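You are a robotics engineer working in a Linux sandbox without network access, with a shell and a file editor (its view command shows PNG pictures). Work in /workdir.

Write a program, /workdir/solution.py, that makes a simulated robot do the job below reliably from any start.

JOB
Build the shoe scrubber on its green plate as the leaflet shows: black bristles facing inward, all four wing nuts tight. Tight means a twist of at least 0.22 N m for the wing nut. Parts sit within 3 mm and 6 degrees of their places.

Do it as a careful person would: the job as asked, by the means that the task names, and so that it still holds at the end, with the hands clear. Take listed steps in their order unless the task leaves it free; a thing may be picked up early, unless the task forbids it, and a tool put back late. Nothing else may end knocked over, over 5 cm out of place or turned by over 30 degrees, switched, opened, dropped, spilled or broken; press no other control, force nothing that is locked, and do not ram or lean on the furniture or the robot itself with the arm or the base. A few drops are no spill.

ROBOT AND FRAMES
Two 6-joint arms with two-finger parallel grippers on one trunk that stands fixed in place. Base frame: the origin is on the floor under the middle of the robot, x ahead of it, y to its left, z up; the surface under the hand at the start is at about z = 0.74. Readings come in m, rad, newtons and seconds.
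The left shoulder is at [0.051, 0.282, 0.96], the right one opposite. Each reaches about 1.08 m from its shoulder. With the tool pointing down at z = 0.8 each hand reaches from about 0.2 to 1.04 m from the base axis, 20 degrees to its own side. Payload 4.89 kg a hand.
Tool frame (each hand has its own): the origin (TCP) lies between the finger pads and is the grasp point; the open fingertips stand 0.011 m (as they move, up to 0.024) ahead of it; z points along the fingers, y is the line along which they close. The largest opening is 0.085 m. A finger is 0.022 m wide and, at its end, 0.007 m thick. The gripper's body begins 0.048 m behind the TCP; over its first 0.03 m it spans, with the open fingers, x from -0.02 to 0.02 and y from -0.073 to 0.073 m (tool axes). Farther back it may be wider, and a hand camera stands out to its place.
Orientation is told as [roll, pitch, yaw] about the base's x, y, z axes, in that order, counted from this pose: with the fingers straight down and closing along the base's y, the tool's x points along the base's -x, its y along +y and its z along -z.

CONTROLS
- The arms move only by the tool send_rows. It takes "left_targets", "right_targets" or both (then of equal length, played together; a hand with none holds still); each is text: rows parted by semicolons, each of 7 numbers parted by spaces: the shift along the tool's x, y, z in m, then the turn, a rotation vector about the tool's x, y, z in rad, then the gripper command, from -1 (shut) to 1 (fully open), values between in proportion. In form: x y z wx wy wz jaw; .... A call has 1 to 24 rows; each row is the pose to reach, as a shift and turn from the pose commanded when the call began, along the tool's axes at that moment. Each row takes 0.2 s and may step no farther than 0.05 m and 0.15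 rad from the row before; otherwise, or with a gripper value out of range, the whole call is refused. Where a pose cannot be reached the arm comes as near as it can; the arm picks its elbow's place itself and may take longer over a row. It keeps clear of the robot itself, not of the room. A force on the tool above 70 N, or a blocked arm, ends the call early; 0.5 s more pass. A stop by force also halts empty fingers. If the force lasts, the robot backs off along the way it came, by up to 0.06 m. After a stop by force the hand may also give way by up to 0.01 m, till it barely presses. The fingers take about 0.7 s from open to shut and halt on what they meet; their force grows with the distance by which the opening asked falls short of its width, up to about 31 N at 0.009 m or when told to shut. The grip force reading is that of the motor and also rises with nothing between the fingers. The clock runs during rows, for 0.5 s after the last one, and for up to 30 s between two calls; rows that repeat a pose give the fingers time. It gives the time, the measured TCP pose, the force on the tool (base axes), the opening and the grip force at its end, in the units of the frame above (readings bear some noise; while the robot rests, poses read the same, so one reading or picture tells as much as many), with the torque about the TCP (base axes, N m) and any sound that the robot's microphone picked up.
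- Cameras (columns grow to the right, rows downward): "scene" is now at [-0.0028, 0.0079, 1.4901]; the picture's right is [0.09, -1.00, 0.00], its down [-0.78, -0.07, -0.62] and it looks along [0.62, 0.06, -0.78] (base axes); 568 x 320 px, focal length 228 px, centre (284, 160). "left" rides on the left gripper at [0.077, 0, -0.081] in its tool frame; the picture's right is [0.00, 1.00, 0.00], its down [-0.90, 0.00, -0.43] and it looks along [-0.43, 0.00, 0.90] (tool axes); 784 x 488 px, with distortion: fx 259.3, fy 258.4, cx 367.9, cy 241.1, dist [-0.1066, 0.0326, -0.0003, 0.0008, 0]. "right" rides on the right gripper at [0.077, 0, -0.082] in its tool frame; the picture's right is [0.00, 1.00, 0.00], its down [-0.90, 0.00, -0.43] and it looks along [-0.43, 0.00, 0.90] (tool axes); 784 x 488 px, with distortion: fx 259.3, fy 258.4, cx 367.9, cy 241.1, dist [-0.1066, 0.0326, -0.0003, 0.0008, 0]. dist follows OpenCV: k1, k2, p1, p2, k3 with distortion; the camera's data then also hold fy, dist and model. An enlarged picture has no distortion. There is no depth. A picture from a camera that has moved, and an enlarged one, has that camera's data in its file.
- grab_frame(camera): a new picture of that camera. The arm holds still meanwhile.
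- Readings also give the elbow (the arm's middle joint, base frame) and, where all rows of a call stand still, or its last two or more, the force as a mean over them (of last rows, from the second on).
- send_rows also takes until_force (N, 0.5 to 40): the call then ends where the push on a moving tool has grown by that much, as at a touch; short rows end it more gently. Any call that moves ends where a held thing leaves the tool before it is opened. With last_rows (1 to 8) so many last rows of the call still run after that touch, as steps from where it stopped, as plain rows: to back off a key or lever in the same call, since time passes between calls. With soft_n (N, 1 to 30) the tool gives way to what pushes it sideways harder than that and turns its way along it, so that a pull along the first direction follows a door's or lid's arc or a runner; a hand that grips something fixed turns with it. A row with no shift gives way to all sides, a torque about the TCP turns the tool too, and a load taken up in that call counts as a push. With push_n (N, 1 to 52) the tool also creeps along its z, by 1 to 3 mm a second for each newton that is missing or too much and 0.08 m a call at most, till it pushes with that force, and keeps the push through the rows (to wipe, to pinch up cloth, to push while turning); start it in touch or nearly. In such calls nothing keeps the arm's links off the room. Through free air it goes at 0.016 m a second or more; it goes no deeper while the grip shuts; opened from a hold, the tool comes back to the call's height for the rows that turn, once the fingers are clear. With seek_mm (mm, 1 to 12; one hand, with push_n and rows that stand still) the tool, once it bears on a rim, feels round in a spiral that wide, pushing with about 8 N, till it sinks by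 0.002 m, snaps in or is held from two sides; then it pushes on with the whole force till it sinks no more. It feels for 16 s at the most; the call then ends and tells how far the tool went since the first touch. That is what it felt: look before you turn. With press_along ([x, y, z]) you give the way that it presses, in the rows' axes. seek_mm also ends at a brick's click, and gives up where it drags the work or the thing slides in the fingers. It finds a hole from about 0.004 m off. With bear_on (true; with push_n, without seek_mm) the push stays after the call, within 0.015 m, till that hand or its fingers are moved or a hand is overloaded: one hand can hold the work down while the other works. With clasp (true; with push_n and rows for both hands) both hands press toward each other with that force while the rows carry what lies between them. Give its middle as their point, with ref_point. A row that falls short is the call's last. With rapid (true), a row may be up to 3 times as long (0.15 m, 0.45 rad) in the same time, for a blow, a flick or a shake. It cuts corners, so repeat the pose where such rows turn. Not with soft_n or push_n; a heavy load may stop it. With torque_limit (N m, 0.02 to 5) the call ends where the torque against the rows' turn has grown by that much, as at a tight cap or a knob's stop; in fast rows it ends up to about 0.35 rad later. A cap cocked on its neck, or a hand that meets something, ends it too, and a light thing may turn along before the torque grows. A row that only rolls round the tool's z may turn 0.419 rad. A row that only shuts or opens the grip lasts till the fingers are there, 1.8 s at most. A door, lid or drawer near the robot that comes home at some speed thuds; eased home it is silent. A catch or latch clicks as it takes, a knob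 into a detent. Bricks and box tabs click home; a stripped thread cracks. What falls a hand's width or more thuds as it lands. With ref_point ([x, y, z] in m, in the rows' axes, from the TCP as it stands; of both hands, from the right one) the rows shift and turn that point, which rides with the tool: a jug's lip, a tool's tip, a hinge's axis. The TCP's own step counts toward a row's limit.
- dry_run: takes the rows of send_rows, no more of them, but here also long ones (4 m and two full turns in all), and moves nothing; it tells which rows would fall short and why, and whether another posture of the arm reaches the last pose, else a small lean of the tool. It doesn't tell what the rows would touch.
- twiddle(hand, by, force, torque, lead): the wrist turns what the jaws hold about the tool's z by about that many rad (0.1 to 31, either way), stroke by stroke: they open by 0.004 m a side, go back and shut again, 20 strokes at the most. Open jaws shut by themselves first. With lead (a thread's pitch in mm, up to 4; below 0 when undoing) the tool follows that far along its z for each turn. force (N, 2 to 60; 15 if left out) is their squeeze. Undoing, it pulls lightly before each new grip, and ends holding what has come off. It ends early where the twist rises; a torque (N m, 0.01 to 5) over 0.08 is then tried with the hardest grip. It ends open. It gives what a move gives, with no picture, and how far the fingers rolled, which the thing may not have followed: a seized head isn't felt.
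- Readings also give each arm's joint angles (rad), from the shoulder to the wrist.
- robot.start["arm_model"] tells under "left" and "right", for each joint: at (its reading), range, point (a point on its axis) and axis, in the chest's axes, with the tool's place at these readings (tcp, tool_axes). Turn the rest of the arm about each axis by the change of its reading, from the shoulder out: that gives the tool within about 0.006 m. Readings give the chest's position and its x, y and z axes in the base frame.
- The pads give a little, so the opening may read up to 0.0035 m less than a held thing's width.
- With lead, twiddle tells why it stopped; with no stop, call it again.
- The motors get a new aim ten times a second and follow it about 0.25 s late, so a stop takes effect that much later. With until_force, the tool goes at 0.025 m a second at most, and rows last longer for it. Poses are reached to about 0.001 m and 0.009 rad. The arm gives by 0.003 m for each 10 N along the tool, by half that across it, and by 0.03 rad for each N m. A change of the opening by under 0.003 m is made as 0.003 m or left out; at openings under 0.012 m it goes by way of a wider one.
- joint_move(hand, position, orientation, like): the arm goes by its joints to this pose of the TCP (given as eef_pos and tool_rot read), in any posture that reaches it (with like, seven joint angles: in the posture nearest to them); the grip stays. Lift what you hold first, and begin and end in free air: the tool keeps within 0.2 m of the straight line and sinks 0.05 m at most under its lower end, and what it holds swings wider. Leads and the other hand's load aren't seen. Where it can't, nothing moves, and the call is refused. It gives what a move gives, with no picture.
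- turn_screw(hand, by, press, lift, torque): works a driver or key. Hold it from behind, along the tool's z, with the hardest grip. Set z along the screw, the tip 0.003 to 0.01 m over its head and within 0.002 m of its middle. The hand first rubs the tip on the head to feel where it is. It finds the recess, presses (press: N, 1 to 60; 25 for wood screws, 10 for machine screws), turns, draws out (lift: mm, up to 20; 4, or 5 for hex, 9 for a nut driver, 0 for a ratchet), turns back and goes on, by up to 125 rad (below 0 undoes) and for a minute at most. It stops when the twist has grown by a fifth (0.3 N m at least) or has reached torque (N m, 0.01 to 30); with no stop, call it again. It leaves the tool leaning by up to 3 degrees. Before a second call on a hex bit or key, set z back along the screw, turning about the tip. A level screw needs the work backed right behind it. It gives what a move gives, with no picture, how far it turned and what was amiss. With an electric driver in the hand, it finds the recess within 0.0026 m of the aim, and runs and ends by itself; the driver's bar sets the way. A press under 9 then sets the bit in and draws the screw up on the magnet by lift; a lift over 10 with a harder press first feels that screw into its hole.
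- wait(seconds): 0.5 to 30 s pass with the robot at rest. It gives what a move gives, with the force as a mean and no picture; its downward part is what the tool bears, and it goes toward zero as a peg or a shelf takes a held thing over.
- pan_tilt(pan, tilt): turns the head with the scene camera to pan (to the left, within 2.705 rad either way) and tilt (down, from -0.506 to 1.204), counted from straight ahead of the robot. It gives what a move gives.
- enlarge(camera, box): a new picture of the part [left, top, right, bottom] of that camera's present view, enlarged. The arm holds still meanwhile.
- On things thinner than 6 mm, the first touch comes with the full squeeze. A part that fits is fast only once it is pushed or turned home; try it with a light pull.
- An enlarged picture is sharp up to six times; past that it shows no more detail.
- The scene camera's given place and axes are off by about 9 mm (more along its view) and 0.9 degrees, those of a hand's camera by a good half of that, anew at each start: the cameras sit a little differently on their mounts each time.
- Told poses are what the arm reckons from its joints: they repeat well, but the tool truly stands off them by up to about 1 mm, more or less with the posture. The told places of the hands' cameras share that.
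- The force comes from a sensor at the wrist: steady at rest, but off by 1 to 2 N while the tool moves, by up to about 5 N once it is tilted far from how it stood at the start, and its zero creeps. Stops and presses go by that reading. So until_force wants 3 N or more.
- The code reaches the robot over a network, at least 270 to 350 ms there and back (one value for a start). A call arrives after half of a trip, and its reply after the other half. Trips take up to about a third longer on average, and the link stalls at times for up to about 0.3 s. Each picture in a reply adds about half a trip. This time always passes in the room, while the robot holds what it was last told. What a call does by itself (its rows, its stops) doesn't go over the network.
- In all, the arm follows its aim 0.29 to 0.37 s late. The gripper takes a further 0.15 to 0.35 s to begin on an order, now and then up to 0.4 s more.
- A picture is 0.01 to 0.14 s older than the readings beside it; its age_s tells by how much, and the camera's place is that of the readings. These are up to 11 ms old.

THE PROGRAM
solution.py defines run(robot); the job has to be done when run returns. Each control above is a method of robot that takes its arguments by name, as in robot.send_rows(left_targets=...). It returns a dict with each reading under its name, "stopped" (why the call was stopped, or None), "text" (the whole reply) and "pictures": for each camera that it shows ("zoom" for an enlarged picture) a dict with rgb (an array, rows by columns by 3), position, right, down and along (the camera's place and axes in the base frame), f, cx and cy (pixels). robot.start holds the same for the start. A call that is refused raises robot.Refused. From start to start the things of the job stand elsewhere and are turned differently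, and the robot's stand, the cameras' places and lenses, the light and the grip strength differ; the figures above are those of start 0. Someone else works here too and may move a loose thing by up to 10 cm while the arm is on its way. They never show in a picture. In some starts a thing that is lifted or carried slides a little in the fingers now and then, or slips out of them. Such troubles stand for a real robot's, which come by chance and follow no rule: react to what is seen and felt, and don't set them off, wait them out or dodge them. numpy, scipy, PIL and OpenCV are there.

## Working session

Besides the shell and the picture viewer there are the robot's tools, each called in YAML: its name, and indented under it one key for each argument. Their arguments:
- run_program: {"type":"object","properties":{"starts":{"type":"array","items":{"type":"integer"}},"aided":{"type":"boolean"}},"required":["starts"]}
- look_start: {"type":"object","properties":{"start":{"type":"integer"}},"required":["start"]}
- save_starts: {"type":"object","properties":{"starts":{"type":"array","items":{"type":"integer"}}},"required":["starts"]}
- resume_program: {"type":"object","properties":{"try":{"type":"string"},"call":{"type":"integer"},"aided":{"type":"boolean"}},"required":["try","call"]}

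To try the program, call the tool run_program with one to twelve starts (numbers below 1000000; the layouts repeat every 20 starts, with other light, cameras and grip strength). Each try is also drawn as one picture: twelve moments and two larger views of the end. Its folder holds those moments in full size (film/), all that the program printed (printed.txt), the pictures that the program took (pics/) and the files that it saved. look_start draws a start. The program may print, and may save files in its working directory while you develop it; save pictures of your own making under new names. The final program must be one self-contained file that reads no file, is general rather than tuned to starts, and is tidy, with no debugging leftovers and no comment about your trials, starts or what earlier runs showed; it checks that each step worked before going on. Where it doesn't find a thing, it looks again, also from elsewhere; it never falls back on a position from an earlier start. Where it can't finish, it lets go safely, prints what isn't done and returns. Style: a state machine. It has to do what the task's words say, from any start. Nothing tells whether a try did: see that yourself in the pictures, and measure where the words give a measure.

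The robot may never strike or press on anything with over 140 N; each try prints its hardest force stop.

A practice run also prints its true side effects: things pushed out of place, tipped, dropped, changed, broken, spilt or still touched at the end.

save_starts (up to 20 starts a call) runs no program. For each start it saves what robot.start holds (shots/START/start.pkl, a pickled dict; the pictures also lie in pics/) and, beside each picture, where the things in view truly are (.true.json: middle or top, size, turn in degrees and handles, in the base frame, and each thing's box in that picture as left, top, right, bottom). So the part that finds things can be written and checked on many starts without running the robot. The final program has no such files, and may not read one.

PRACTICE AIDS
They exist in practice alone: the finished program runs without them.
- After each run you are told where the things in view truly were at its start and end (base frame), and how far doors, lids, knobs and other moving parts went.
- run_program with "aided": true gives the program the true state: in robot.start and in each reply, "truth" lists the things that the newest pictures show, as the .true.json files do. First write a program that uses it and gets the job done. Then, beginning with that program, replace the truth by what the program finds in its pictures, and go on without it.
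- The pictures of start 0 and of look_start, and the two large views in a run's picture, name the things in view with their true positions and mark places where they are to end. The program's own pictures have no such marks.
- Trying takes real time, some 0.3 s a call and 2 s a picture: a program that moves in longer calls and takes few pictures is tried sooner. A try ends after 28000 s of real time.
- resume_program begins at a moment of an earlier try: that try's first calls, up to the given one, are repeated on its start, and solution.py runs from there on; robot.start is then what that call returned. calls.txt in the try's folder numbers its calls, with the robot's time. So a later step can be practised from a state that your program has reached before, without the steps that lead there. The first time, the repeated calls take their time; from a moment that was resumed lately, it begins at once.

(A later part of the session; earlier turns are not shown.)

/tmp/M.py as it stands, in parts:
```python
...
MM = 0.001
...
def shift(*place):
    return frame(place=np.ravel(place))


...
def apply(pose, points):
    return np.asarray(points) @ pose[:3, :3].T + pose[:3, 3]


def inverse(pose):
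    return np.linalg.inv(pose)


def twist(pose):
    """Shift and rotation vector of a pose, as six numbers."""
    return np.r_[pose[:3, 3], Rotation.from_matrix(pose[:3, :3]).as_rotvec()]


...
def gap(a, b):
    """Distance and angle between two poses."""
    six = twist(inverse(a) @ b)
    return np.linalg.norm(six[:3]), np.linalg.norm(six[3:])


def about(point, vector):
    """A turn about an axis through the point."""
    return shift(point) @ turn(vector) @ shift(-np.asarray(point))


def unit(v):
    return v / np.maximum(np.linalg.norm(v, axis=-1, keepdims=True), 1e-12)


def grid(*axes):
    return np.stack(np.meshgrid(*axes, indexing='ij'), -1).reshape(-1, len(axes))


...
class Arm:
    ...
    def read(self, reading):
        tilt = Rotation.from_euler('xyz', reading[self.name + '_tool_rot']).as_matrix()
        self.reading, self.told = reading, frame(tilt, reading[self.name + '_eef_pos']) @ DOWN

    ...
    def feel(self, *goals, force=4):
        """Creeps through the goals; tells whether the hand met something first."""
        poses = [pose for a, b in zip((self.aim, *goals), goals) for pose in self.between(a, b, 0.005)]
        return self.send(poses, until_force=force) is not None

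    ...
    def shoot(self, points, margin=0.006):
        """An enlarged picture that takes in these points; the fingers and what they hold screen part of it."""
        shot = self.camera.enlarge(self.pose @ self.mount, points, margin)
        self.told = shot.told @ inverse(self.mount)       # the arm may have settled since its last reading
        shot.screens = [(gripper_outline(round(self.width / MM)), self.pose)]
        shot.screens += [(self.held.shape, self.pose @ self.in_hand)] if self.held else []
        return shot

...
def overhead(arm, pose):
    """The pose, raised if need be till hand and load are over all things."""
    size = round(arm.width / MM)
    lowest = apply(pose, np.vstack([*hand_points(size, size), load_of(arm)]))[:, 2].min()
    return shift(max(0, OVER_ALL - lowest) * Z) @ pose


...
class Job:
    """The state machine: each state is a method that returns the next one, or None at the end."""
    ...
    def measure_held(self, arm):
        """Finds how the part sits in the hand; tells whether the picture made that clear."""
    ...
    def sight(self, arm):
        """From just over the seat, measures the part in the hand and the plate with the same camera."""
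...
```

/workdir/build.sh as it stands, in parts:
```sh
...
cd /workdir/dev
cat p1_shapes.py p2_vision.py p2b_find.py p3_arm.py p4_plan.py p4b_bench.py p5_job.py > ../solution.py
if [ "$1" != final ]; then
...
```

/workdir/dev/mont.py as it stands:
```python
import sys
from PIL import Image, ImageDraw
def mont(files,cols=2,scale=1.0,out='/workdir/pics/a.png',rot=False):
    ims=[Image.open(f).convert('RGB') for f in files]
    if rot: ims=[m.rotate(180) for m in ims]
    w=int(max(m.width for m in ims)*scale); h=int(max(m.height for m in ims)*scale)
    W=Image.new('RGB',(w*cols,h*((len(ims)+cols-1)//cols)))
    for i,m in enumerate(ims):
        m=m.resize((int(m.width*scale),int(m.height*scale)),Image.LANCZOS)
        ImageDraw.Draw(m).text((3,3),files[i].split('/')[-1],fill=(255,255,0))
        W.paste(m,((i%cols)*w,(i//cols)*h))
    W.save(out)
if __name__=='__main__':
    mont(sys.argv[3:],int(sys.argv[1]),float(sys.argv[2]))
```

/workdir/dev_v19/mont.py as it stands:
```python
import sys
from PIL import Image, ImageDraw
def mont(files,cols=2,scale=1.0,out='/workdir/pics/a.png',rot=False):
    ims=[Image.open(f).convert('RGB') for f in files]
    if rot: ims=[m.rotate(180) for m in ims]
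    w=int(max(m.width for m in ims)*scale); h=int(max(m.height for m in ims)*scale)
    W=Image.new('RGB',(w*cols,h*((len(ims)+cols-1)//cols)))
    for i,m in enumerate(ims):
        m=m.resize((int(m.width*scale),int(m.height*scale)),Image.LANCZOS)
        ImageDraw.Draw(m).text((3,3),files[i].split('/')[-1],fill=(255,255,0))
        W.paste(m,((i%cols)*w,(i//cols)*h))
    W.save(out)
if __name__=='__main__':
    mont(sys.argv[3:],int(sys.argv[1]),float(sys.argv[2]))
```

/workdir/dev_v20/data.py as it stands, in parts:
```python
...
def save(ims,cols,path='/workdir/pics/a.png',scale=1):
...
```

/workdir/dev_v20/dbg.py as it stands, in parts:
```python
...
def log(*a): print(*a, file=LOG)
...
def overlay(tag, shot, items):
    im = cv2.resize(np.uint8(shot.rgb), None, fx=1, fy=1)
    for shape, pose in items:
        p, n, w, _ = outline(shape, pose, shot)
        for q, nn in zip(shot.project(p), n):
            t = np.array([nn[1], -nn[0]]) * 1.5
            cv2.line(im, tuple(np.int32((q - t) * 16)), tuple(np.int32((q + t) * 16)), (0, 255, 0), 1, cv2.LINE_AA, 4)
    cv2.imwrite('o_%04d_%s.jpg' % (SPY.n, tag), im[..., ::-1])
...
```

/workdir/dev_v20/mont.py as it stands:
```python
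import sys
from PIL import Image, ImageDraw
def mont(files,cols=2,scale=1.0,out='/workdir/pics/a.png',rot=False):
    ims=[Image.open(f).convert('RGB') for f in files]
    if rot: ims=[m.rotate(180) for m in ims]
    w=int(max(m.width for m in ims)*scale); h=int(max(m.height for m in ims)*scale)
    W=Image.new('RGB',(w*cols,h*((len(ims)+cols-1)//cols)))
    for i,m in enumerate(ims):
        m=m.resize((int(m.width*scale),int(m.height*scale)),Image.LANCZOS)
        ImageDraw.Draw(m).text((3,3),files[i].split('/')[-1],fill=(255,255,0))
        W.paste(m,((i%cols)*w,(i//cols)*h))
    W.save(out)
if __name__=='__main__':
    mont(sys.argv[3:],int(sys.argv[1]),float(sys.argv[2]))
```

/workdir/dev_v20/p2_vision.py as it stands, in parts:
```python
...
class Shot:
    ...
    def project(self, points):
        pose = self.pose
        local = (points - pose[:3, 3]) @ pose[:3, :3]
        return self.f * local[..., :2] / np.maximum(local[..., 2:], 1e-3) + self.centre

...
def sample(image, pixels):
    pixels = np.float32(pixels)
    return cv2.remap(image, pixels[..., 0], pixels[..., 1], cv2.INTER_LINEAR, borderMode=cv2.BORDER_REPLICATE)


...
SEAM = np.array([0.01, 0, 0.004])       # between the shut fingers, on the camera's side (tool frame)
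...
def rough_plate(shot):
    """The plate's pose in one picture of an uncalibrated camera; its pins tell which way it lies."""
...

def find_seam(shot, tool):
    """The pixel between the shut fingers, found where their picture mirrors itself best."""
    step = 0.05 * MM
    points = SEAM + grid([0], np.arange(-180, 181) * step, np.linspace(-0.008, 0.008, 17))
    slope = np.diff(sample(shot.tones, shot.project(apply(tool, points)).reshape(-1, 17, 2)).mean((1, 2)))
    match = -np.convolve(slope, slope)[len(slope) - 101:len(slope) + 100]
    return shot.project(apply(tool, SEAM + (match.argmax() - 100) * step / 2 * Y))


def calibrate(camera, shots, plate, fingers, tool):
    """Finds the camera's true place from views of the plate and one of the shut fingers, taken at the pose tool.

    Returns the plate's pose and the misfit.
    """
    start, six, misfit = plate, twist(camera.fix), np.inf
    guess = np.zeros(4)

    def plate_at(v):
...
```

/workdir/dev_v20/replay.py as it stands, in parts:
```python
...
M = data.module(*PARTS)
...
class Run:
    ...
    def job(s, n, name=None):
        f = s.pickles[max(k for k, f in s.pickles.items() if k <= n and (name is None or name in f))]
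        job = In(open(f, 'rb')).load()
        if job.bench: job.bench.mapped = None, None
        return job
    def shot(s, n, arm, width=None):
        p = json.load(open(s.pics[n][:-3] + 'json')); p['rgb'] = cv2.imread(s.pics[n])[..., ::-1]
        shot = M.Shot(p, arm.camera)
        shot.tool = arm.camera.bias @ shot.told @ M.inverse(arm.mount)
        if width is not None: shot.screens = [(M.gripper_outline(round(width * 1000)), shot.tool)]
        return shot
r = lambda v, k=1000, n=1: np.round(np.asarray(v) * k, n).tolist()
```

```bash
cd /workdir/dev; cat > t20.py <<'E'
import sys, re
for s in sys.argv[2:]:
    text = open('/workdir/runs/%s/log.txt' % s).read(); kind = None
    for b in re.split(r'\n(?=[a-z_]+ #)', text):
        for m in re.finditer(r'plan (.*?) \[.*?price \S+ (left|right)', b): kind, arm = m.groups()
        if b.startswith('insert') and kind.startswith(sys.argv[1]):
            print(s[4:], b.split('\n')[0].split()[1], arm)
            for a in b.split('  held ')[1:][:3]:
                L = a.split('\n'); pl = re.findall(r'plate share (\S+) moved (\[.*?\]) (\[.*?\])', a)
                print('   ', re.sub(r' at .*tilt \d+ err', ' err', L[0])[11:], '|', pl[0][1] if pl else '', pl[-1][2] if pl else '', '|', re.findall(r'to (\[.*?\])', a)[:1])
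E
python t20.py side 020_start19 020_start27 020_start40
```

```text
start19 #311 right
    0.97 off [-0.4, 0.0, -0.1, -1.4, 0.3, 3.8] w 52.7 err [-1.5, -0.0, -0.2] true tilt 0 | [-0.2] [0.2, -0.2, 0.0] | ['[-0.3, -0.4, -49.3, -1.4, -0.7, -3.3]']
    0.96 off [-0.5, -0.0, -0.1, -2.0, 0.2, 2.8] w 52.7 err [-1.1, -0.1, -0.2] true tilt 0 | [0.1] [0.4, -0.1, 0.0] | ['[-0.8, -0.2, -49.0, -0.0, 0.2, -3.3]']
    0.98 off [-0.5, -0.0, -0.2, -1.6, -1.0, 3.0] w 52.7 err [-1.7, -0.5, 0.1] true tilt 0 | [0.5] [0.2, -0.1, 0.0] | ['[0.0, 0.3, -49.4, 1.4, -1.0, -3.6]']
start19 #394 right
    0.95 off [-0.4, 0.0, -0.5, -2.3, 3.8, -1.4] w 52.7 err [-1.0, -0.5, -1.1] true tilt 0 | [0.2] [0.1, -0.0, 0.0] | ['[-0.1, 0.5, -49.2, 4.7, 1.8, -2.5]']
    0.96 off [-0.4, 0.0, -0.6, -2.0, 4.2, -1.2] w 52.7 err [-1.1, -0.4, -0.3] true tilt 0 | [0.5] [0.1, 0.0, 0.0] | ['[-0.4, -0.4, -49.1, -4.0, 0.2, 0.3]']
    0.96 off [-0.5, 0.0, -0.7, -2.3, 5.3, -1.2] w 52.7 err [-1.0, 0.2, -0.6] true tilt 0 | [-0.4] [0.2, -0.1, 0.0] | ['[-0.2, 0.1, -49.1, 2.7, 0.3, -0.1]']
start19 #480 right
    0.95 off [-0.9, -0.1, 0.1, -0.3, 13.5, 1.5] w 53.3 err [-0.6, -0.1, 0.2] true tilt 1 | [-0.1] [0.2, -0.0, 0.0] | ['[-0.6, -0.0, -49.7, -4.3, 5.6, -2.2]']
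    0.96 off [-1.1, -0.1, 0.1, 0.2, 15.3, 1.4] w 53.3 err [-1.0, -0.4, -0.0] true tilt 0 | [0.3] [0.2, -0.0, 0.0] | ['[-0.6, -0.7, -49.5, -1.9, 1.3, -3.0]']
    0.97 off [-1.1, -0.0, 0.2, 0.2, 20.8, 0.7] w 53.3 err [-1.1, -0.2, -0.1] true tilt 0 | [0.2] [0.1, -0.1, 0.0] | ['[-1.0, 0.8, -49.5, 0.2, 1.8, -1.5]']
start19 #527 right
    0.98 off [-2.1, -0.1, 0.1, -1.8, 4.8, 0.3] w 52.7 err [-0.1, 0.2, 0.1] true tilt 0 | [-2.3] [-0.1, 0.0, 0.0] | ['[-0.2, -0.7, -49.0, 4.2, 6.8, -0.8]']
    0.98 off [-2.1, -0.1, 0.1, -1.5, 7.2, -0.2] w 52.7 err [-0.4, -0.7, -0.2] true tilt 0 | [-1.0] [-0.0, 0.0, 0.0] | ['[-0.1, -0.2, -46.1, 3.4, -6.8, -3.2]']
    0.97 off [-2.1, -0.1, 0.1, -1.3, 16.7, -1.3] w 52.7 err [-0.6, -0.6, 0.2] true tilt 0 | [-0.2] [-0.0, 0.0, 0.0] | ['[-0.2, 0.0, -50.2, -1.2, 4.7, 3.5]']
start19 #613 left
    0.97 off [-0.9, 0.4, 0.7, 5.9, 0.2, -3.4] w 52.7 err [-0.0, -0.3, 0.2] true tilt 0 | [5.3] [0.1, -0.1, -0.0] | ['[0.2, -0.4, -3.7, -1.1, 4.2, 1.5]']
start27 #328 right
    0.97 off [-0.1, -0.1, 0.0, -4.6, 12.6, -1.9] w 53.1 err [-0.3, 1.0, -0.9] true tilt 1 | [-1.3] [0.0, 0.4, -0.0] | ['[-0.1, -0.5, -49.7, 0.4, 0.6, -0.2]']
    0.98 off [-0.1, -0.1, -0.1, -5.5, 16.6, -0.7] w 52.8 err [-0.7, 1.7, -0.2] true tilt 0 | [-0.4] [0.1, 0.4, -0.0] | ['[-0.8, -0.1, -49.6, -0.5, 0.6, 0.6]']
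    0.98 off [-0.1, -0.1, -0.1, -4.8, 20.7, -0.8] w 52.8 err [-1.0, 0.9, -0.1] true tilt 0 | [0.5] [0.0, 0.4, -0.0] | ['[-0.7, -0.3, -49.7, -4.7, 1.7, 3.0]']
start27 #414 right
    0.98 off [-0.8, -0.1, 0.1, -3.2, 3.0, 0.4] w 52.8 err [-0.5, 0.9, -0.1] true tilt 0 | [0.8] [0.0, 0.3, -0.0] | ['[-0.3, -0.2, -49.8, -3.2, 1.0, -1.0]']
    0.98 off [-0.8, -0.2, 0.0, -5.1, 3.5, 1.8] w 52.8 err [-0.7, 0.7, -0.3] true tilt 0 | [0.2] [0.1, 0.2, -0.0] | ['[-0.0, -0.0, -49.9, -0.1, 1.5, 0.6]']
    0.98 off [-0.8, -0.2, -0.1, -5.1, 2.7, 1.8] w 52.8 err [-1.0, 1.3, -0.0] true tilt 0 | [-0.5] [0.1, 0.4, -0.0] | ['[0.1, -0.4, -50.0, 0.9, 0.7, 0.1]']
start27 #500 left
    0.97 off [0.1, -0.1, 0.2, 1.0, -3.9, 2.0] w 52.8 err [-0.7, 0.0, 0.5] true tilt 1 | [-0.7] [0.1, 0.2, 0.0] | ['[-0.6, -0.2, -4.2, -1.0, 0.1, -1.8]']
start27 #525 right
    0.95 off [0.2, -0.1, 0.3, -5.0, 4.8, 0.5] w 52.8 err [0.1, 0.4, -0.0] true tilt 0 | [-0.8] [0.1, 0.4, -0.0] | ['[0.2, -0.7, -49.7, -3.0, 0.8, -2.6]']
    0.96 off [0.2, -0.1, 0.2, -5.0, 7.3, 0.1] w 52.8 err [-0.7, 0.8, -0.3] true tilt 0 | [0.5] [0.0, -0.0, 0.0] | ['[0.1, 0.3, -49.9, 2.0, 2.3, 3.6]']
    0.96 off [0.2, -0.1, 0.2, -5.1, 6.5, 1.1] w 52.8 err [-0.4, 1.5, -0.0] true tilt 0 | [0.4] [0.0, 0.1, -0.0] | ['[-0.1, -0.0, -50.0, 1.9, 1.5, -4.1]']
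start27 #611 left
    0.98 off [-1.5, -0.0, 0.3, -2.4, -1.9, 5.4] w 52.8 err [-0.0, -0.1, -0.5] true tilt 0 | [-3.4] [-0.0, -0.3, 0.0] | ['[-0.0, 0.4, -49.1, 0.6, 5.1, 0.7]']
    0.98 off [-1.6, -0.1, 0.3, -2.1, -4.1, 5.5] w 52.8 err [-0.4, -1.0, 0.5] true tilt 1 | [0.2] [0.0, -0.3, 0.0] | ['[0.3, -0.2, -3.5, -2.1, 0.9, 1.0]']
start40 #698 right
    0.97 off [0.0, 0.1, -0.6, 6.7, -5.9, -2.3] w 53.2 err [0.6, 2.0, 0.1] true tilt 0 | [-6.7] [0.0, 0.1, 0.0] | ['[0.2, 0.9, -49.9, -0.3, -3.9, -3.4]']
    0.96 off [-0.0, 0.1, -0.6, 6.6, -8.2, -1.7] w 53.2 err [0.3, 2.3, -0.4] true tilt 0 | [-1.4] [0.0, -0.1, -0.0] | ['[-0.1, 0.4, -50.1, -0.4, -6.2, 0.8]']
    0.97 off [-0.0, 0.1, -0.7, 5.8, -9.2, -0.7] w 53.2 err [0.9, 2.5, -0.6] true tilt 0 | [-0.9] [0.0, -0.0, -0.0] | ['[0.2, 0.3, -50.2, 0.8, -4.2, 0.9]']
start40 #782 left
    0.86 off [0.7, 0.0, 0.3, -1.2, 8.0, 6.5] w 52.8 err [0.3, -0.0, -0.5] true tilt 1 | [1.1] [-0.3, -0.0, 0.0] | ['[-0.9, -0.2, -32.4, 2.7, -6.0, -4.2]']
start40 #806 left
    0.98 off [0.4, -0.0, -0.1, 2.3, 2.3, -3.7] w 53.2 err [0.4, 0.2, -1.1] true tilt 0 | [2.1] [-0.1, 0.0, 0.0] | ['[-0.1, 0.1, -3.6, 4.3, -1.7, -1.4]']
```

```bash
cd /workdir/dev; ls ../runs/020_start27/o_03[23]*; python mont.py 2 1 ../runs/020_start27/o_0330_held.jpg ../runs/020_start27/o_0331_plate.jpg ../runs/020_start27/o_0332_plate.jpg ../runs/020_start27/o_0503_plate.jpg
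```

```text
../runs/020_start27/o_0320_examine.jpg
../runs/020_start27/o_0324_settle.jpg
../runs/020_start27/o_0331_held.jpg
../runs/020_start27/o_0332_plate.jpg
../runs/020_start27/o_0333_plate.jpg
../runs/020_start27/o_0338_held.jpg
../runs/020_start27/o_0339_plate.jpgTraceback (most recent call last):
  File "/workdir/dev/mont.py", line 14, in <module>
    mont(sys.argv[3:],int(sys.argv[1]),float(sys.argv[2]))
    ~~~~^^^^^^^^^^^^^^^^^^^^^^^^^^^^^^^^^^^^^^^^^^^^^^^^^^
  File "/workdir/dev/mont.py", line 4, in mont
    ims=[Image.open(f).convert('RGB') for f in files]
         ~~~~~~~~~~^^^
    fp = builtins.open(filename, "rb")
FileNotFoundError: [Errno 2] No such file or directory: '../runs/020_start27/o_0330_held.jpg'
```

View /workdir/pics/a.png

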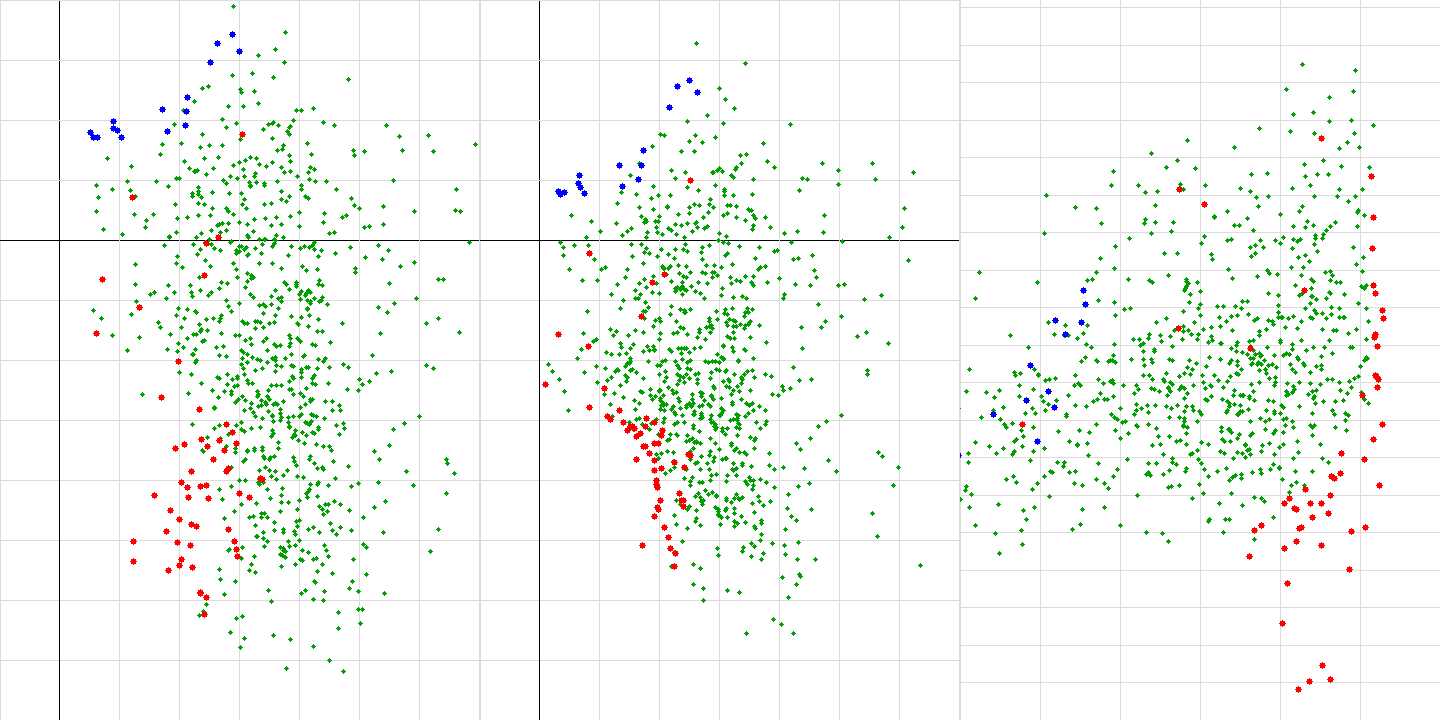

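```bash
cd /workdir/dev; d=../runs/020_start27; python mont.py 2 1 $d/o_0331_held.jpg $d/o_0332_plate.jpg $d/o_0333_plate.jpg $(ls $d/o_050*_plate.jpg | head -1)
```

```text
(no output)
```

View /workdir/pics/a.png

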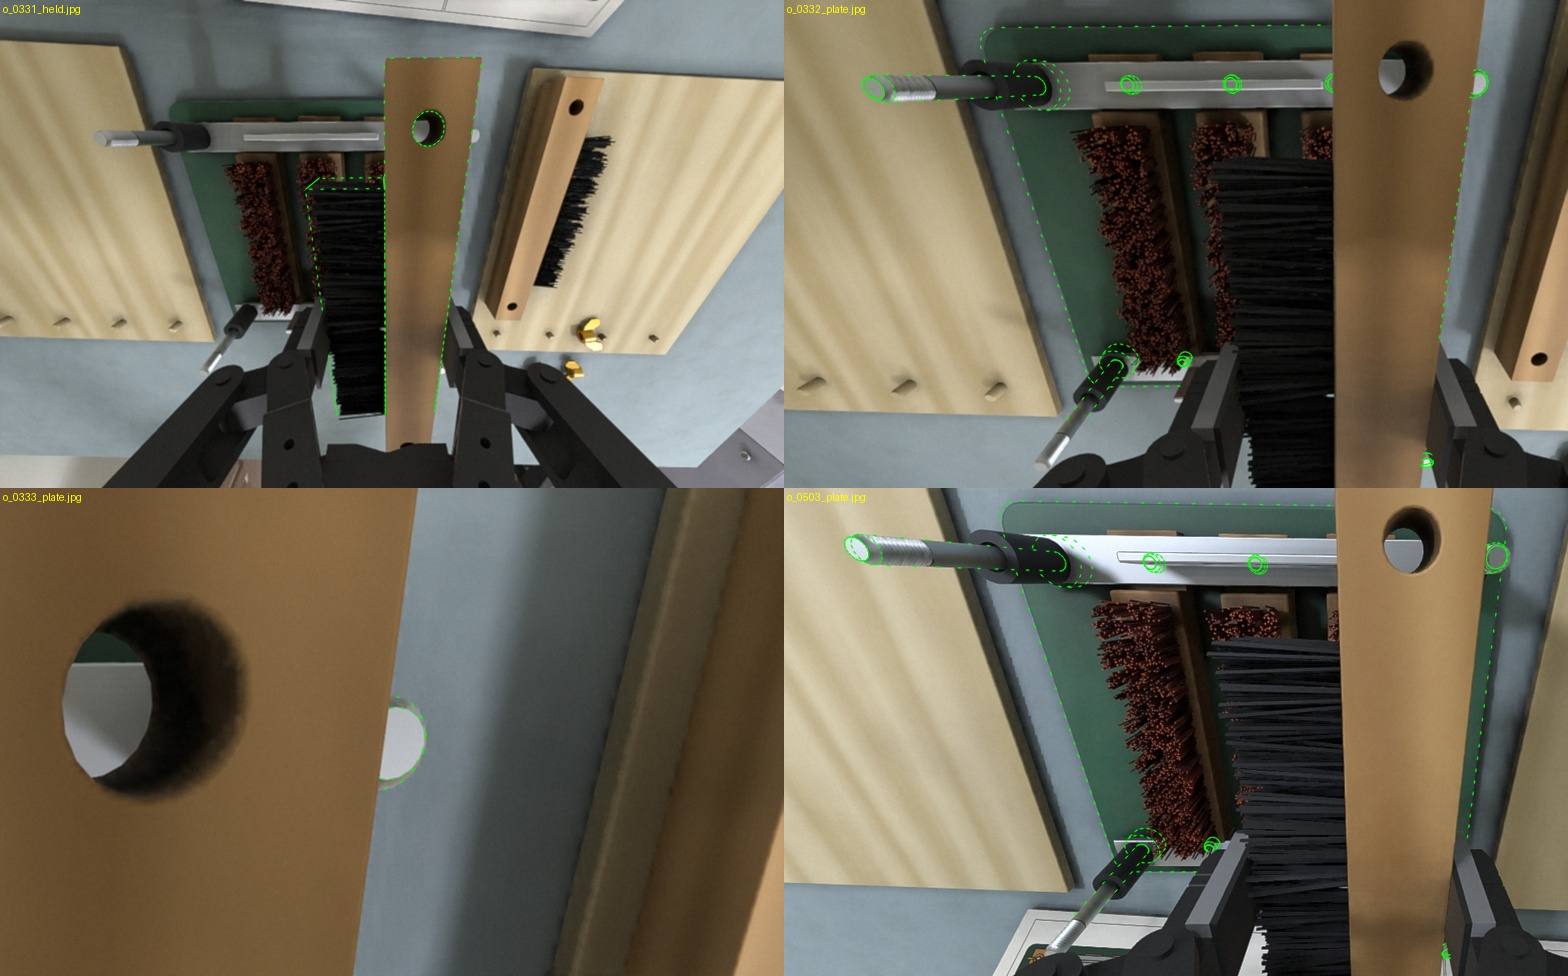

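```bash
cd /workdir/dev; python - <<'E'
import re
s = open('p2_vision.py').read()
old = s[s.index("def find_seam"):s.index("def calibrate(")]
new = '''def find_seam(shot, tool):
    """The pixel between the shut fingers, found where their picture mirrors itself best."""
    step, reach = 0.05 * MM, 180
    points = SEAM + grid([0], np.arange(-2 * reach, 2 * reach + 1) * step, np.linspace(-0.008, 0.008, 17))
    slope = np.diff(sample(shot.tones, shot.project(apply(tool, points)).reshape(-1, 17, 2)).mean((1, 2)))
    windows = np.lib.stride_tricks.sliding_window_view(slope, 2 * reach)
    match = -np.sum(windows * windows[:, ::-1], 1)
    return shot.project(apply(tool, SEAM + (match.argmax() - reach) * step * Y))


'''
open('p2_vision.py', 'w').write(s.replace(old, new))
E
cat > t21.py <<'E'
from replay import *
import sys
for name in sys.argv[1:]:
    R = Run(name); job = R.job(10000, 'survey') if 0 else R.job(min(R.pickles))
    nums = sorted(k for k in R.pics if k <= min(R.pickles))[1:]
    half = len(nums) // 2
    for arm, ks in zip(job.arms, (nums[:half], nums[half:])):
        was = M.twist(arm.camera.fix); arm.camera.fix = np.eye(4); arm.camera.bias = np.eye(4)
        fingers = R.shot(ks[0], arm, 0); shots = [R.shot(k, arm, 0.085) for k in ks[2:]]
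        plate = M.rough_plate(R.shot(ks[1], arm, 0.085))
        plate, misfit = M.calibrate(arm.camera, shots, plate, fingers, fingers.tool)
        print(name, arm.name, len(shots), r(was), r(M.twist(arm.camera.fix)), r(misfit, 1000, 2), r(M.twist(plate)))
E
python t21.py 020_start14 020_start40 020_start19 020_start27
cat > x_grid.py <<'E'
_ls = leaflet_steps
def leaflet_steps(): return _ls()[4:5]
def insert(job):
    arm = job.arm
    job.seat = seat = min(job.open_seats, key=lambda seat: gap(job.plate.pose @ seat.pose, job.goal)[0])
    job.sight(arm); job.sight(arm)
    goal = shift(seat.drop * Z) @ job.goal
    tool = goal @ inverse(arm.in_hand)
    arm.line(overhead(arm, tool)); arm.line(shift(0.003 * Z) @ tool)
    holes = sorted([apply(goal, (x, 0, 0)) for x in (-0.083, 0.083)], key=lambda p: -(p - tool[:3, 3]) @ tool[:3, 0])
    overlay('hole', arm.shoot([holes[0], holes[0] + 0.03 * Z], 0.008), [(job.plate.shape, job.plate.pose), (arm.held.shape, arm.pose @ arm.in_hand)])
    print(arm.name, 'tool x', r(tool[:3, 0], 1, 2), 'plate', r(twist(job.plate.pose)))
    for k, hole in enumerate(holes):
        way = unit(holes[1 - k] - hole); part = about(hole, 0.06 * np.cross(way, Z)) @ goal
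        print('near' if k == 0 else 'far', '(rows: tool x -2.1..2.1; columns: tool y)')
        for dx in np.arange(-3, 4) * 0.7:
            line = []
            for dy in np.arange(-3, 4) * 0.7:
                at = shift((dx * tool[:3, 0] + dy * tool[:3, 1]) * MM) @ part @ inverse(arm.in_hand)
                arm.line(shift(0.003 * Z) @ at)
                hit = arm.feel(*(shift(0, 0, -h * MM) @ at for h in (-1, 0, 1, 2, 3, 4)), force=3)
                line.append('%4.1f' % ((at - arm.pose)[2, 3] * 1000) if hit else '  O ')
                arm.line(shift(0.004 * Z) @ at)
            job.measure_held(arm)
            print(' '.join(line))
    raise SystemExit
Job.insert = insert
E
cd ..; ./build.sh dev "recover=3" "" x_grid.py
```

```text
020_start14 left 6 [1.5, 1.8, 5.2, 2.0, 2.3, 10.7] [1.5, 1.8, 5.2, 2.1, 2.3, 10.8] 0.27 [588.1, -0.4, 741.1, 0.0, 0.0, 1534.0]
020_start14 right 6 [0.7, -4.2, -11.1, 6.3, 17.1, 6.0] [5.3, -4.1, -11.2, 6.7, 4.1, 0.2] 0.39 [590.5, -2.3, 740.2, 0.0, 0.0, 1534.0]
020_start40 left 6 [4.3, 1.8, 3.8, -3.8, 2.6, -2.6] [4.1, 1.9, 3.8, -3.4, 4.6, -6.3] 0.97 [612.7, 112.8, 741.0, 0.0, 0.0, 1532.6]
020_start40 right 6 [6.1, -1.9, 2.0, -9.0, -4.4, -3.8] [6.1, -1.9, 2.0, -9.0, -4.4, -3.9] 0.52 [612.0, 110.6, 739.8, 0.0, 0.0, 1526.6]
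020_start19 left 6 [1.4, 1.4, -1.8, -7.2, 1.2, -2.3] [1.4, 1.4, -1.8, -7.2, 1.3, -2.3] 0.3 [614.8, 111.3, 740.6, 0.0, 0.0, 131.4]
020_start19 right 6 [0.2, -7.4, 3.5, -10.7, -7.4, 4.0] [0.1, -7.4, 3.5, -10.7, -7.3, 4.0] 0.22 [617.1, 110.9, 740.1, 0.0, 0.0, 127.8]
020_start27 left 6 [7.8, -1.7, 2.8, -1.4, 10.0, -2.7] [7.8, -1.7, 2.8, -1.4, 10.0, -2.7] 0.26 [796.4, 58.0, 740.7, 0.0, 0.0, 1616.8]
020_start27 right 6 [-2.7, -3.4, -7.5, -6.2, 5.0, 9.3] [-2.7, -3.4, -7.5, -6.2, 4.9, 9.5] 0.33 [798.2, 59.2, 739.8, 0.0, 0.0, 1617.9]
```

run_program:
  starts: [19,27,40,33]
  aided: true

```text
start 19: the program ran to its end; ended at 628 s after 387 calls; force stops 0; side effects: ss side1 is still touched; picture: runs/022_start19/film.png
truly, at the start (base frame, m): green scrubber plate middle [0.615, 0.111, 0.789], turned -173.0 degrees; red bottom brush middle [0.722, 0.281, 0.769], turned -90.0 degrees; red bottom brush middle [0.722, 0.345, 0.769], turned -90.0 degrees; red bottom brush middle [0.723, 0.409, 0.769], turned -90.0 degrees; scraper bar middle [0.561, 0.541, 0.746], turned -177.0 degrees; black side brush middle [0.724, -0.075, 0.764], turned -90.0 degrees; scraper bar middle [0.804, -0.265, 0.766], turned 170.0 degrees; black side brush middle [0.724, -0.165, 0.764], turned -90.0 degrees; spacer sleeve middle [0.485, 0.297, 0.755], turned 48.0 degrees; spacer sleeve middle [0.467, 0.342, 0.755], turned 35.0 degrees; spacer sleeve middle [0.558, 0.329, 0.764], turned 56.0 degrees; spacer sleeve middle [0.411, 0.362, 0.755], turned -105.0 degrees; wing nut middle [0.506, -0.125, 0.748], turned -175.0 degrees; wing nut middle [0.518, -0.068, 0.748], turned 96.0 degrees; wing nut middle [0.585, -0.148, 0.757], turned 171.0 degrees; wing nut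 middle [0.569, -0.052, 0.757], turned -165.0 degrees
truly, at the end (base frame, m): green scrubber plate middle [0.615, 0.111, 0.789], turned -173.0 degrees; red bottom brush middle [0.722, 0.281, 0.769], turned -90.0 degrees; red bottom brush middle [0.722, 0.345, 0.769], turned -90.0 degrees; red bottom brush middle [0.723, 0.409, 0.769], turned -90.0 degrees; scraper bar middle [0.561, 0.541, 0.746], turned -177.0 degrees; black side brush middle [0.724, -0.075, 0.764], turned -90.0 degrees; scraper bar middle [0.804, -0.265, 0.766], turned 170.0 degrees; black side brush middle [0.536, 0.097, 0.863], turned 7.0 degrees; spacer sleeve middle [0.485, 0.297, 0.755], turned 48.0 degrees; spacer sleeve middle [0.467, 0.342, 0.755], turned 35.0 degrees; spacer sleeve middle [0.558, 0.329, 0.764], turned 56.0 degrees; spacer sleeve middle [0.411, 0.362, 0.755], turned -105.0 degrees; wing nut middle [0.506, -0.125, 0.748], turned -175.0 degrees; wing nut middle [0.518, -0.068, 0.748], turned 96.0 degrees; wing nut middle [0.583, -0.147, 0.757], turned 172.0 degrees; wing nut middle [0.572, -0.052, 0.757], turned -165.0 degrees
right tool x [0.13, -0.99, 0.0] plate [614.6, 110.8, 740.0, 0.0, 0.0, 126.8]
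near (rows: tool x -2.1..2.1; columns: tool y)
 0.8  1.8   O    O    O    O    O 
 1.5  1.8   O   2.5   O   3.1   O 
 2.0  2.0  2.1   O   2.7   O    O 
 1.7  1.5  2.0  3.2   O   2.7   O 
 2.4  1.4  2.8  2.8  2.6  2.8   O 
 1.7  1.8  3.3  2.5   O    O    O 
 1.6   O   2.2  2.2  3.1  2.0  3.2
far (rows: tool x -2.1..2.1; columns: tool y)
 2.3   O    O    O    O    O    O 
 1.5  2.4  2.6   O    O    O    O 
 1.4  2.7   O    O    O    O    O 
 1.4  1.4  1.8  2.7  2.3  1.5  1.9
 1.2  2.2  2.4   O    O   2.8  2.9
 0.9  2.2  1.2  2.6  2.5  2.0   O 
 1.7  2.4   O    O    O    O    O

start 27: the program ran to its end; ended at 616 s after 344 calls; force stops 0; side effects: ss side0 is still touched; picture: runs/022_start27/film.png
truly, at the start (base frame, m): green scrubber plate middle [0.797, 0.059, 0.789], turned -87.0 degrees; red bottom brush middle [0.822, 0.232, 0.769], turned -90.0 degrees; red bottom brush middle [0.822, 0.296, 0.769], turned -90.0 degrees; red bottom brush middle [0.918, 0.347, 0.769], turned 86.0 degrees; scraper bar middle [0.863, 0.428, 0.766], turned 174.0 degrees; black side brush middle [0.822, -0.13, 0.764], turned -90.0 degrees; scraper bar middle [0.844, -0.33, 0.766], turned -155.0 degrees; black side brush middle [0.822, -0.22, 0.764], turned -90.0 degrees; spacer sleeve middle [0.715, 0.362, 0.764], turned -78.0 degrees; spacer sleeve middle [0.703, 0.402, 0.764], turned 110.0 degrees; spacer sleeve middle [0.589, 0.409, 0.755], turned -138.0 degrees; spacer sleeve middle [0.629, 0.434, 0.755], turned 178.0 degrees; wing nut middle [0.618, -0.238, 0.748], turned -178.0 degrees; wing nut middle [0.587, -0.138, 0.748], turned -114.0 degrees; wing nut middle [0.612, -0.196, 0.748], turned 29.0 degrees; wing nut middle [0.685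, -0.231, 0.757], turned 15.0 degrees
truly, at the end (base frame, m): green scrubber plate middle [0.797, 0.059, 0.789], turned -87.0 degrees; red bottom brush middle [0.822, 0.232, 0.769], turned -90.0 degrees; red bottom brush middle [0.822, 0.296, 0.769], turned -90.0 degrees; red bottom brush middle [0.918, 0.347, 0.769], turned 86.0 degrees; scraper bar middle [0.863, 0.428, 0.766], turned 174.0 degrees; black side brush middle [0.802, -0.023, 0.879], turned 92.0 degrees; scraper bar middle [0.844, -0.33, 0.766], turned -155.0 degrees; black side brush middle [0.801, -0.022, 0.773], turned 93.0 degrees; spacer sleeve middle [0.715, 0.362, 0.764], turned -78.0 degrees; spacer sleeve middle [0.703, 0.402, 0.764], turned 110.0 degrees; spacer sleeve middle [0.589, 0.409, 0.755], turned -138.0 degrees; spacer sleeve middle [0.629, 0.434, 0.755], turned 178.0 degrees; wing nut middle [0.618, -0.238, 0.748], turned -178.0 degrees; wing nut middle [0.587, -0.138, 0.748], turned -114.0 degrees; wing nut middle [0.612, -0.196, 0.748], turned 29.0 degrees; wing nut middle [0.687, -0.23, 0.757], turned 15.0 degrees
right tool x [1.0, 0.04, -0.0] plate [796.6, 59.1, 740.0, -0.0, 0.0, 1615.8]
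near (rows: tool x -2.1..2.1; columns: tool y)
  O    O    O    O    O   4.3   O 
  O    O    O    O    O    O    O 
  O    O    O    O    O    O    O 
  O    O    O    O    O    O    O 
insert: the arm fell short
recover: the arm fell short
right tool x [1.0, 0.05, 0.0] plate [796.4, 58.7, 740.0, -0.0, 0.0, 1615.3]
near (rows: tool x -2.1..2.1; columns: tool y)
 2.4  3.2   O    O    O    O    O 
-0.0   O   3.3  3.9   O   3.7   O 
  O    O    O    O   3.7   O    O 
 3.3   O    O    O    O    O    O 
  O    O    O    O    O    O    O 
insert: the arm fell short
set_down: the arm fell short

start 40: the program ran to its end; ended at 180 s after 80 calls; force stops 0; side effects: none; picture: runs/022_start40/film.png
truly, at the start (base frame, m): green scrubber plate middle [0.612, 0.112, 0.789], turned -92.0 degrees; red bottom brush middle [0.672, 0.282, 0.769], turned -90.0 degrees; red bottom brush middle [0.672, 0.346, 0.769], turned -90.0 degrees; red bottom brush middle [0.672, 0.41, 0.769], turned -90.0 degrees; scraper bar middle [0.708, 0.513, 0.765], turned 21.0 degrees; black side brush middle [0.672, -0.08, 0.764], turned -90.0 degrees; scraper bar middle [0.67, -0.27, 0.766], turned 0.0 degrees; black side brush middle [0.671, -0.188, 0.764], turned 75.0 degrees; spacer sleeve middle [0.359, 0.348, 0.755], turned -157.0 degrees; spacer sleeve middle [0.473, 0.358, 0.755], turned 9.0 degrees; spacer sleeve middle [0.466, 0.313, 0.755], turned -103.0 degrees; spacer sleeve middle [0.535, 0.394, 0.764], turned -105.0 degrees; wing nut middle [0.495, -0.203, 0.748], turned 13.0 degrees; wing nut middle [0.474, -0.14, 0.748], turned 91.0 degrees; wing nut middle [0.527, -0.327, 0.748], turned 149.0 degrees; wing nut middle [0.449, -0.258, 0.748],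 turned 109.0 degrees
truly, at the end (base frame, m): green scrubber plate middle [0.612, 0.112, 0.789], turned -92.0 degrees; red bottom brush middle [0.672, 0.282, 0.769], turned -90.0 degrees; red bottom brush middle [0.672, 0.346, 0.769], turned -90.0 degrees; red bottom brush middle [0.672, 0.41, 0.769], turned -90.0 degrees; scraper bar middle [0.708, 0.513, 0.765], turned 21.0 degrees; black side brush middle [0.672, -0.08, 0.764], turned -90.0 degrees; scraper bar middle [0.67, -0.27, 0.766], turned 0.0 degrees; black side brush middle [0.671, -0.188, 0.764], turned 75.0 degrees; spacer sleeve middle [0.359, 0.348, 0.755], turned -157.0 degrees; spacer sleeve middle [0.473, 0.358, 0.755], turned 9.0 degrees; spacer sleeve middle [0.466, 0.313, 0.755], turned -103.0 degrees; spacer sleeve middle [0.535, 0.394, 0.764], turned -105.0 degrees; wing nut middle [0.495, -0.203, 0.748], turned 13.0 degrees; wing nut middle [0.474, -0.14, 0.748], turned 91.0 degrees; wing nut middle [0.527, -0.327, 0.748], turned 149.0 degrees; wing nut middle [0.449, -0.258, 0.748], turned 109.0 degrees
calibrate: the views of the plate do not agree
calibrate: the views of the plate do not agree
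calibrate: the views of the plate do not agree
calibrate: the views of the plate do not agree

start 33: the program ran to its end; ended at 758 s after 449 calls; force stops 0; side effects: ss side1 is still touched; picture: runs/022_start33/film.png
truly, at the start (base frame, m): green scrubber plate middle [0.702, 0.144, 0.789], turned -89.0 degrees; red bottom brush middle [0.756, 0.312, 0.769], turned -85.0 degrees; red bottom brush middle [0.722, 0.396, 0.769], turned -90.0 degrees; red bottom brush middle [0.722, 0.46, 0.769], turned -90.0 degrees; scraper bar middle [0.816, 0.544, 0.766], turned -9.0 degrees; black side brush middle [0.722, -0.03, 0.764], turned -90.0 degrees; scraper bar middle [0.645, -0.21, 0.766], turned 170.0 degrees; black side brush middle [0.722, -0.12, 0.764], turned -90.0 degrees; spacer sleeve middle [0.492, 0.496, 0.755], turned 176.0 degrees; spacer sleeve middle [0.456, 0.456, 0.755], turned -171.0 degrees; spacer sleeve middle [0.525, 0.41, 0.749], turned -76.0 degrees; spacer sleeve middle [0.58, 0.44, 0.764], turned 6.0 degrees; wing nut middle [0.486, 0.005, 0.748], turned -178.0 degrees; wing nut middle [0.521, -0.119, 0.748], turned -64.0 degrees; wing nut middle [0.578, -0.069, 0.757], turned 94.0 degrees; wing nut middle [0.575, -0.266, 0.748], turned 169.0 degrees
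truly, at the end (base frame, m): green scrubber plate middle [0.702, 0.144, 0.789], turned -89.0 degrees; red bottom brush middle [0.756, 0.312, 0.769], turned -85.0 degrees; red bottom brush middle [0.722, 0.396, 0.769], turned -90.0 degrees; red bottom brush middle [0.722, 0.46, 0.769], turned -90.0 degrees; scraper bar middle [0.816, 0.544, 0.766], turned -9.0 degrees; black side brush middle [0.701, -0.052, 0.764], turned -90.0 degrees; scraper bar middle [0.646, -0.21, 0.766], turned 170.0 degrees; black side brush middle [0.706, 0.061, 0.863], turned 92.0 degrees; spacer sleeve middle [0.492, 0.496, 0.755], turned 176.0 degrees; spacer sleeve middle [0.456, 0.456, 0.755], turned -171.0 degrees; spacer sleeve middle [0.525, 0.41, 0.749], turned -76.0 degrees; spacer sleeve middle [0.58, 0.44, 0.764], turned 6.0 degrees; wing nut middle [0.486, 0.005, 0.748], turned -178.0 degrees; wing nut middle [0.521, -0.119, 0.748], turned -64.0 degrees; wing nut middle [0.578, -0.069, 0.757], turned 94.0 degrees; wing nut middle [0.575, -0.266, 0.748], turned 169.0 degrees
calibrate: the views of the plate do not agree
pick: the side brush has moved
right tool x [1.0, 0.02, 0.0] plate [702.4, 144.2, 740.0, -0.0, -0.0, 1585.7]
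near (rows: tool x -2.1..2.1; columns: tool y)
  O    O    O   2.7  3.1   O    O 
 1.8   O    O    O    O   1.5  1.3
  O    O    O    O    O   2.6  2.1
 2.0  0.9  2.4  2.6  1.6   O   2.3
 1.5  1.7  2.4  2.2  2.4  2.3   O 
 1.0  1.7  1.3  2.6   O    O    O 
 0.9  1.3  1.6  1.9  3.1   O    O 
far (rows: tool x -2.1..2.1; columns: tool y)
  O    O    O    O   2.7   O   3.1
  O    O    O    O   1.4  1.1  2.5
  O    O   1.6   O   1.1  2.2  2.5
  O    O    O   0.2  1.1  2.2   O 
 1.1  1.8  1.7   O   2.4  2.4   O 
 0.8  0.5  1.9  3.0  2.6  2.7  2.7
  O   3.2   O   2.8   O    O   3.5
```

```bash
cd /workdir/dev; cat > t22.py <<'E'
from replay import *
rows = []
for name in sorted(os.path.basename(d) for d in glob.glob('/workdir/runs/0[12][09]_start*') if glob.glob(d + '/s_*pkl') and int(os.path.basename(d)[:3]) >= 19):
    R = Run(name); job = R.job(min(R.pickles))
    nums = sorted(k for k in R.pics if k <= min(R.pickles))[1:]
    for arm, k in zip(job.arms, (nums[0], nums[len(nums) // 2])):
        shot = R.shot(k, arm, 0)
        pts = M.SEAM + M.grid([0], np.arange(-360, 361) * 0.00005, np.linspace(-0.008, 0.008, 17))
        im = M.sample(shot.rgb, shot.project(M.apply(shot.tool, pts)).reshape(-1, 17, 2)).transpose(1, 0, 2)
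        rows.append(im); rows.append(np.full((2, 721, 3), 255.))
data.save([np.vstack(rows)], 1)
print(len(rows) // 2)
E
python t22.py
```

```text
Traceback (most recent call last):
  File "/workdir/dev/t22.py", line 6, in <module>
    for arm, k in zip(job.arms, (nums[0], nums[len(nums) // 2])):
                                 ~~~~^^^
IndexError: list index out of range
```

View /workdir/pics/a.png

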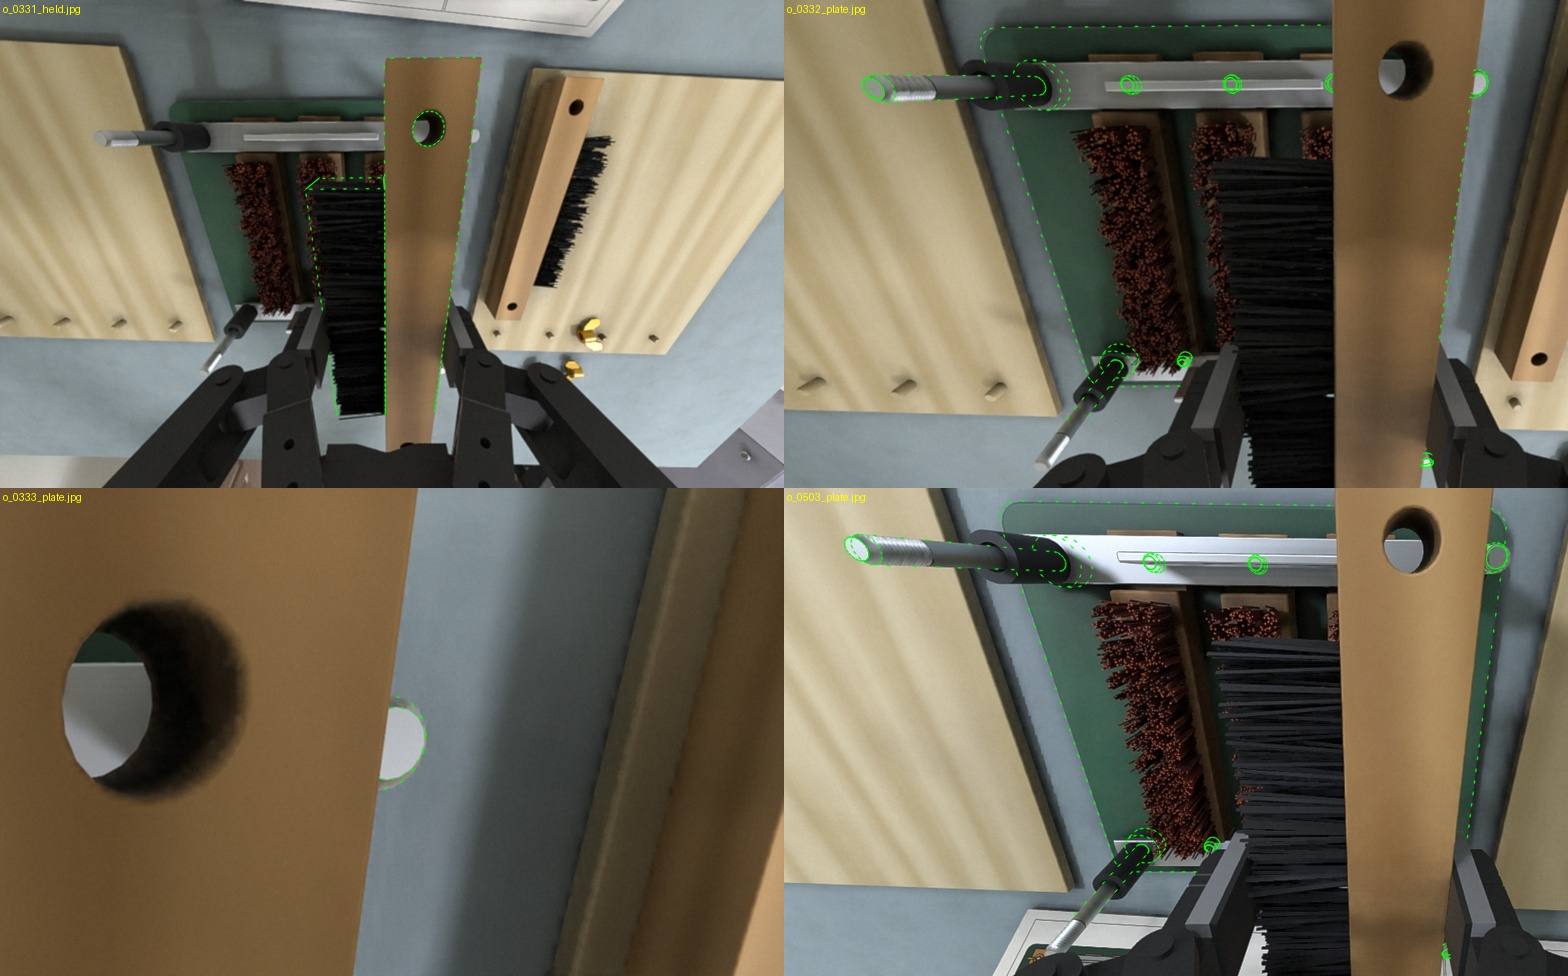

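```bash
cd /workdir/dev; rm -f ../pics/a.png; rm -rf ../runs/019_start{14,19,23}/s_*; python t22.py
```

```text
Traceback (most recent call last):
  File "/workdir/dev/t22.py", line 6, in <module>
    for arm, k in zip(job.arms, (nums[0], nums[len(nums) // 2])):
                                 ~~~~^^^
IndexError: list index out of range
```

View /workdir/pics/a.png

```text
The path /workdir/pics/a.png does not exist. Please provide a valid path.
```

```bash
cd /workdir/dev; for d in ../runs/019* ../runs/020*; do echo -n "$(basename $d):$(ls $d/pics | wc -l) "; done; sed -i 's/^    for arm, k in zip/    if len(nums) < 10: continue\n    for arm, k in zip/' t22.py; python t22.py
```

```text
019_start11:524 019_start13:416 019_start14:56 019_start15:422 019_start16:516 019_start17:454 019_start18:440 019_start19:56 019_start20:464 019_start21:432 019_start23:56 019_start8:506 020_start14:386 020_start19:566 020_start23:506 020_start24:522 020_start27:868 020_start28:424 020_start33:524 020_start38:574 020_start40:682 32
```

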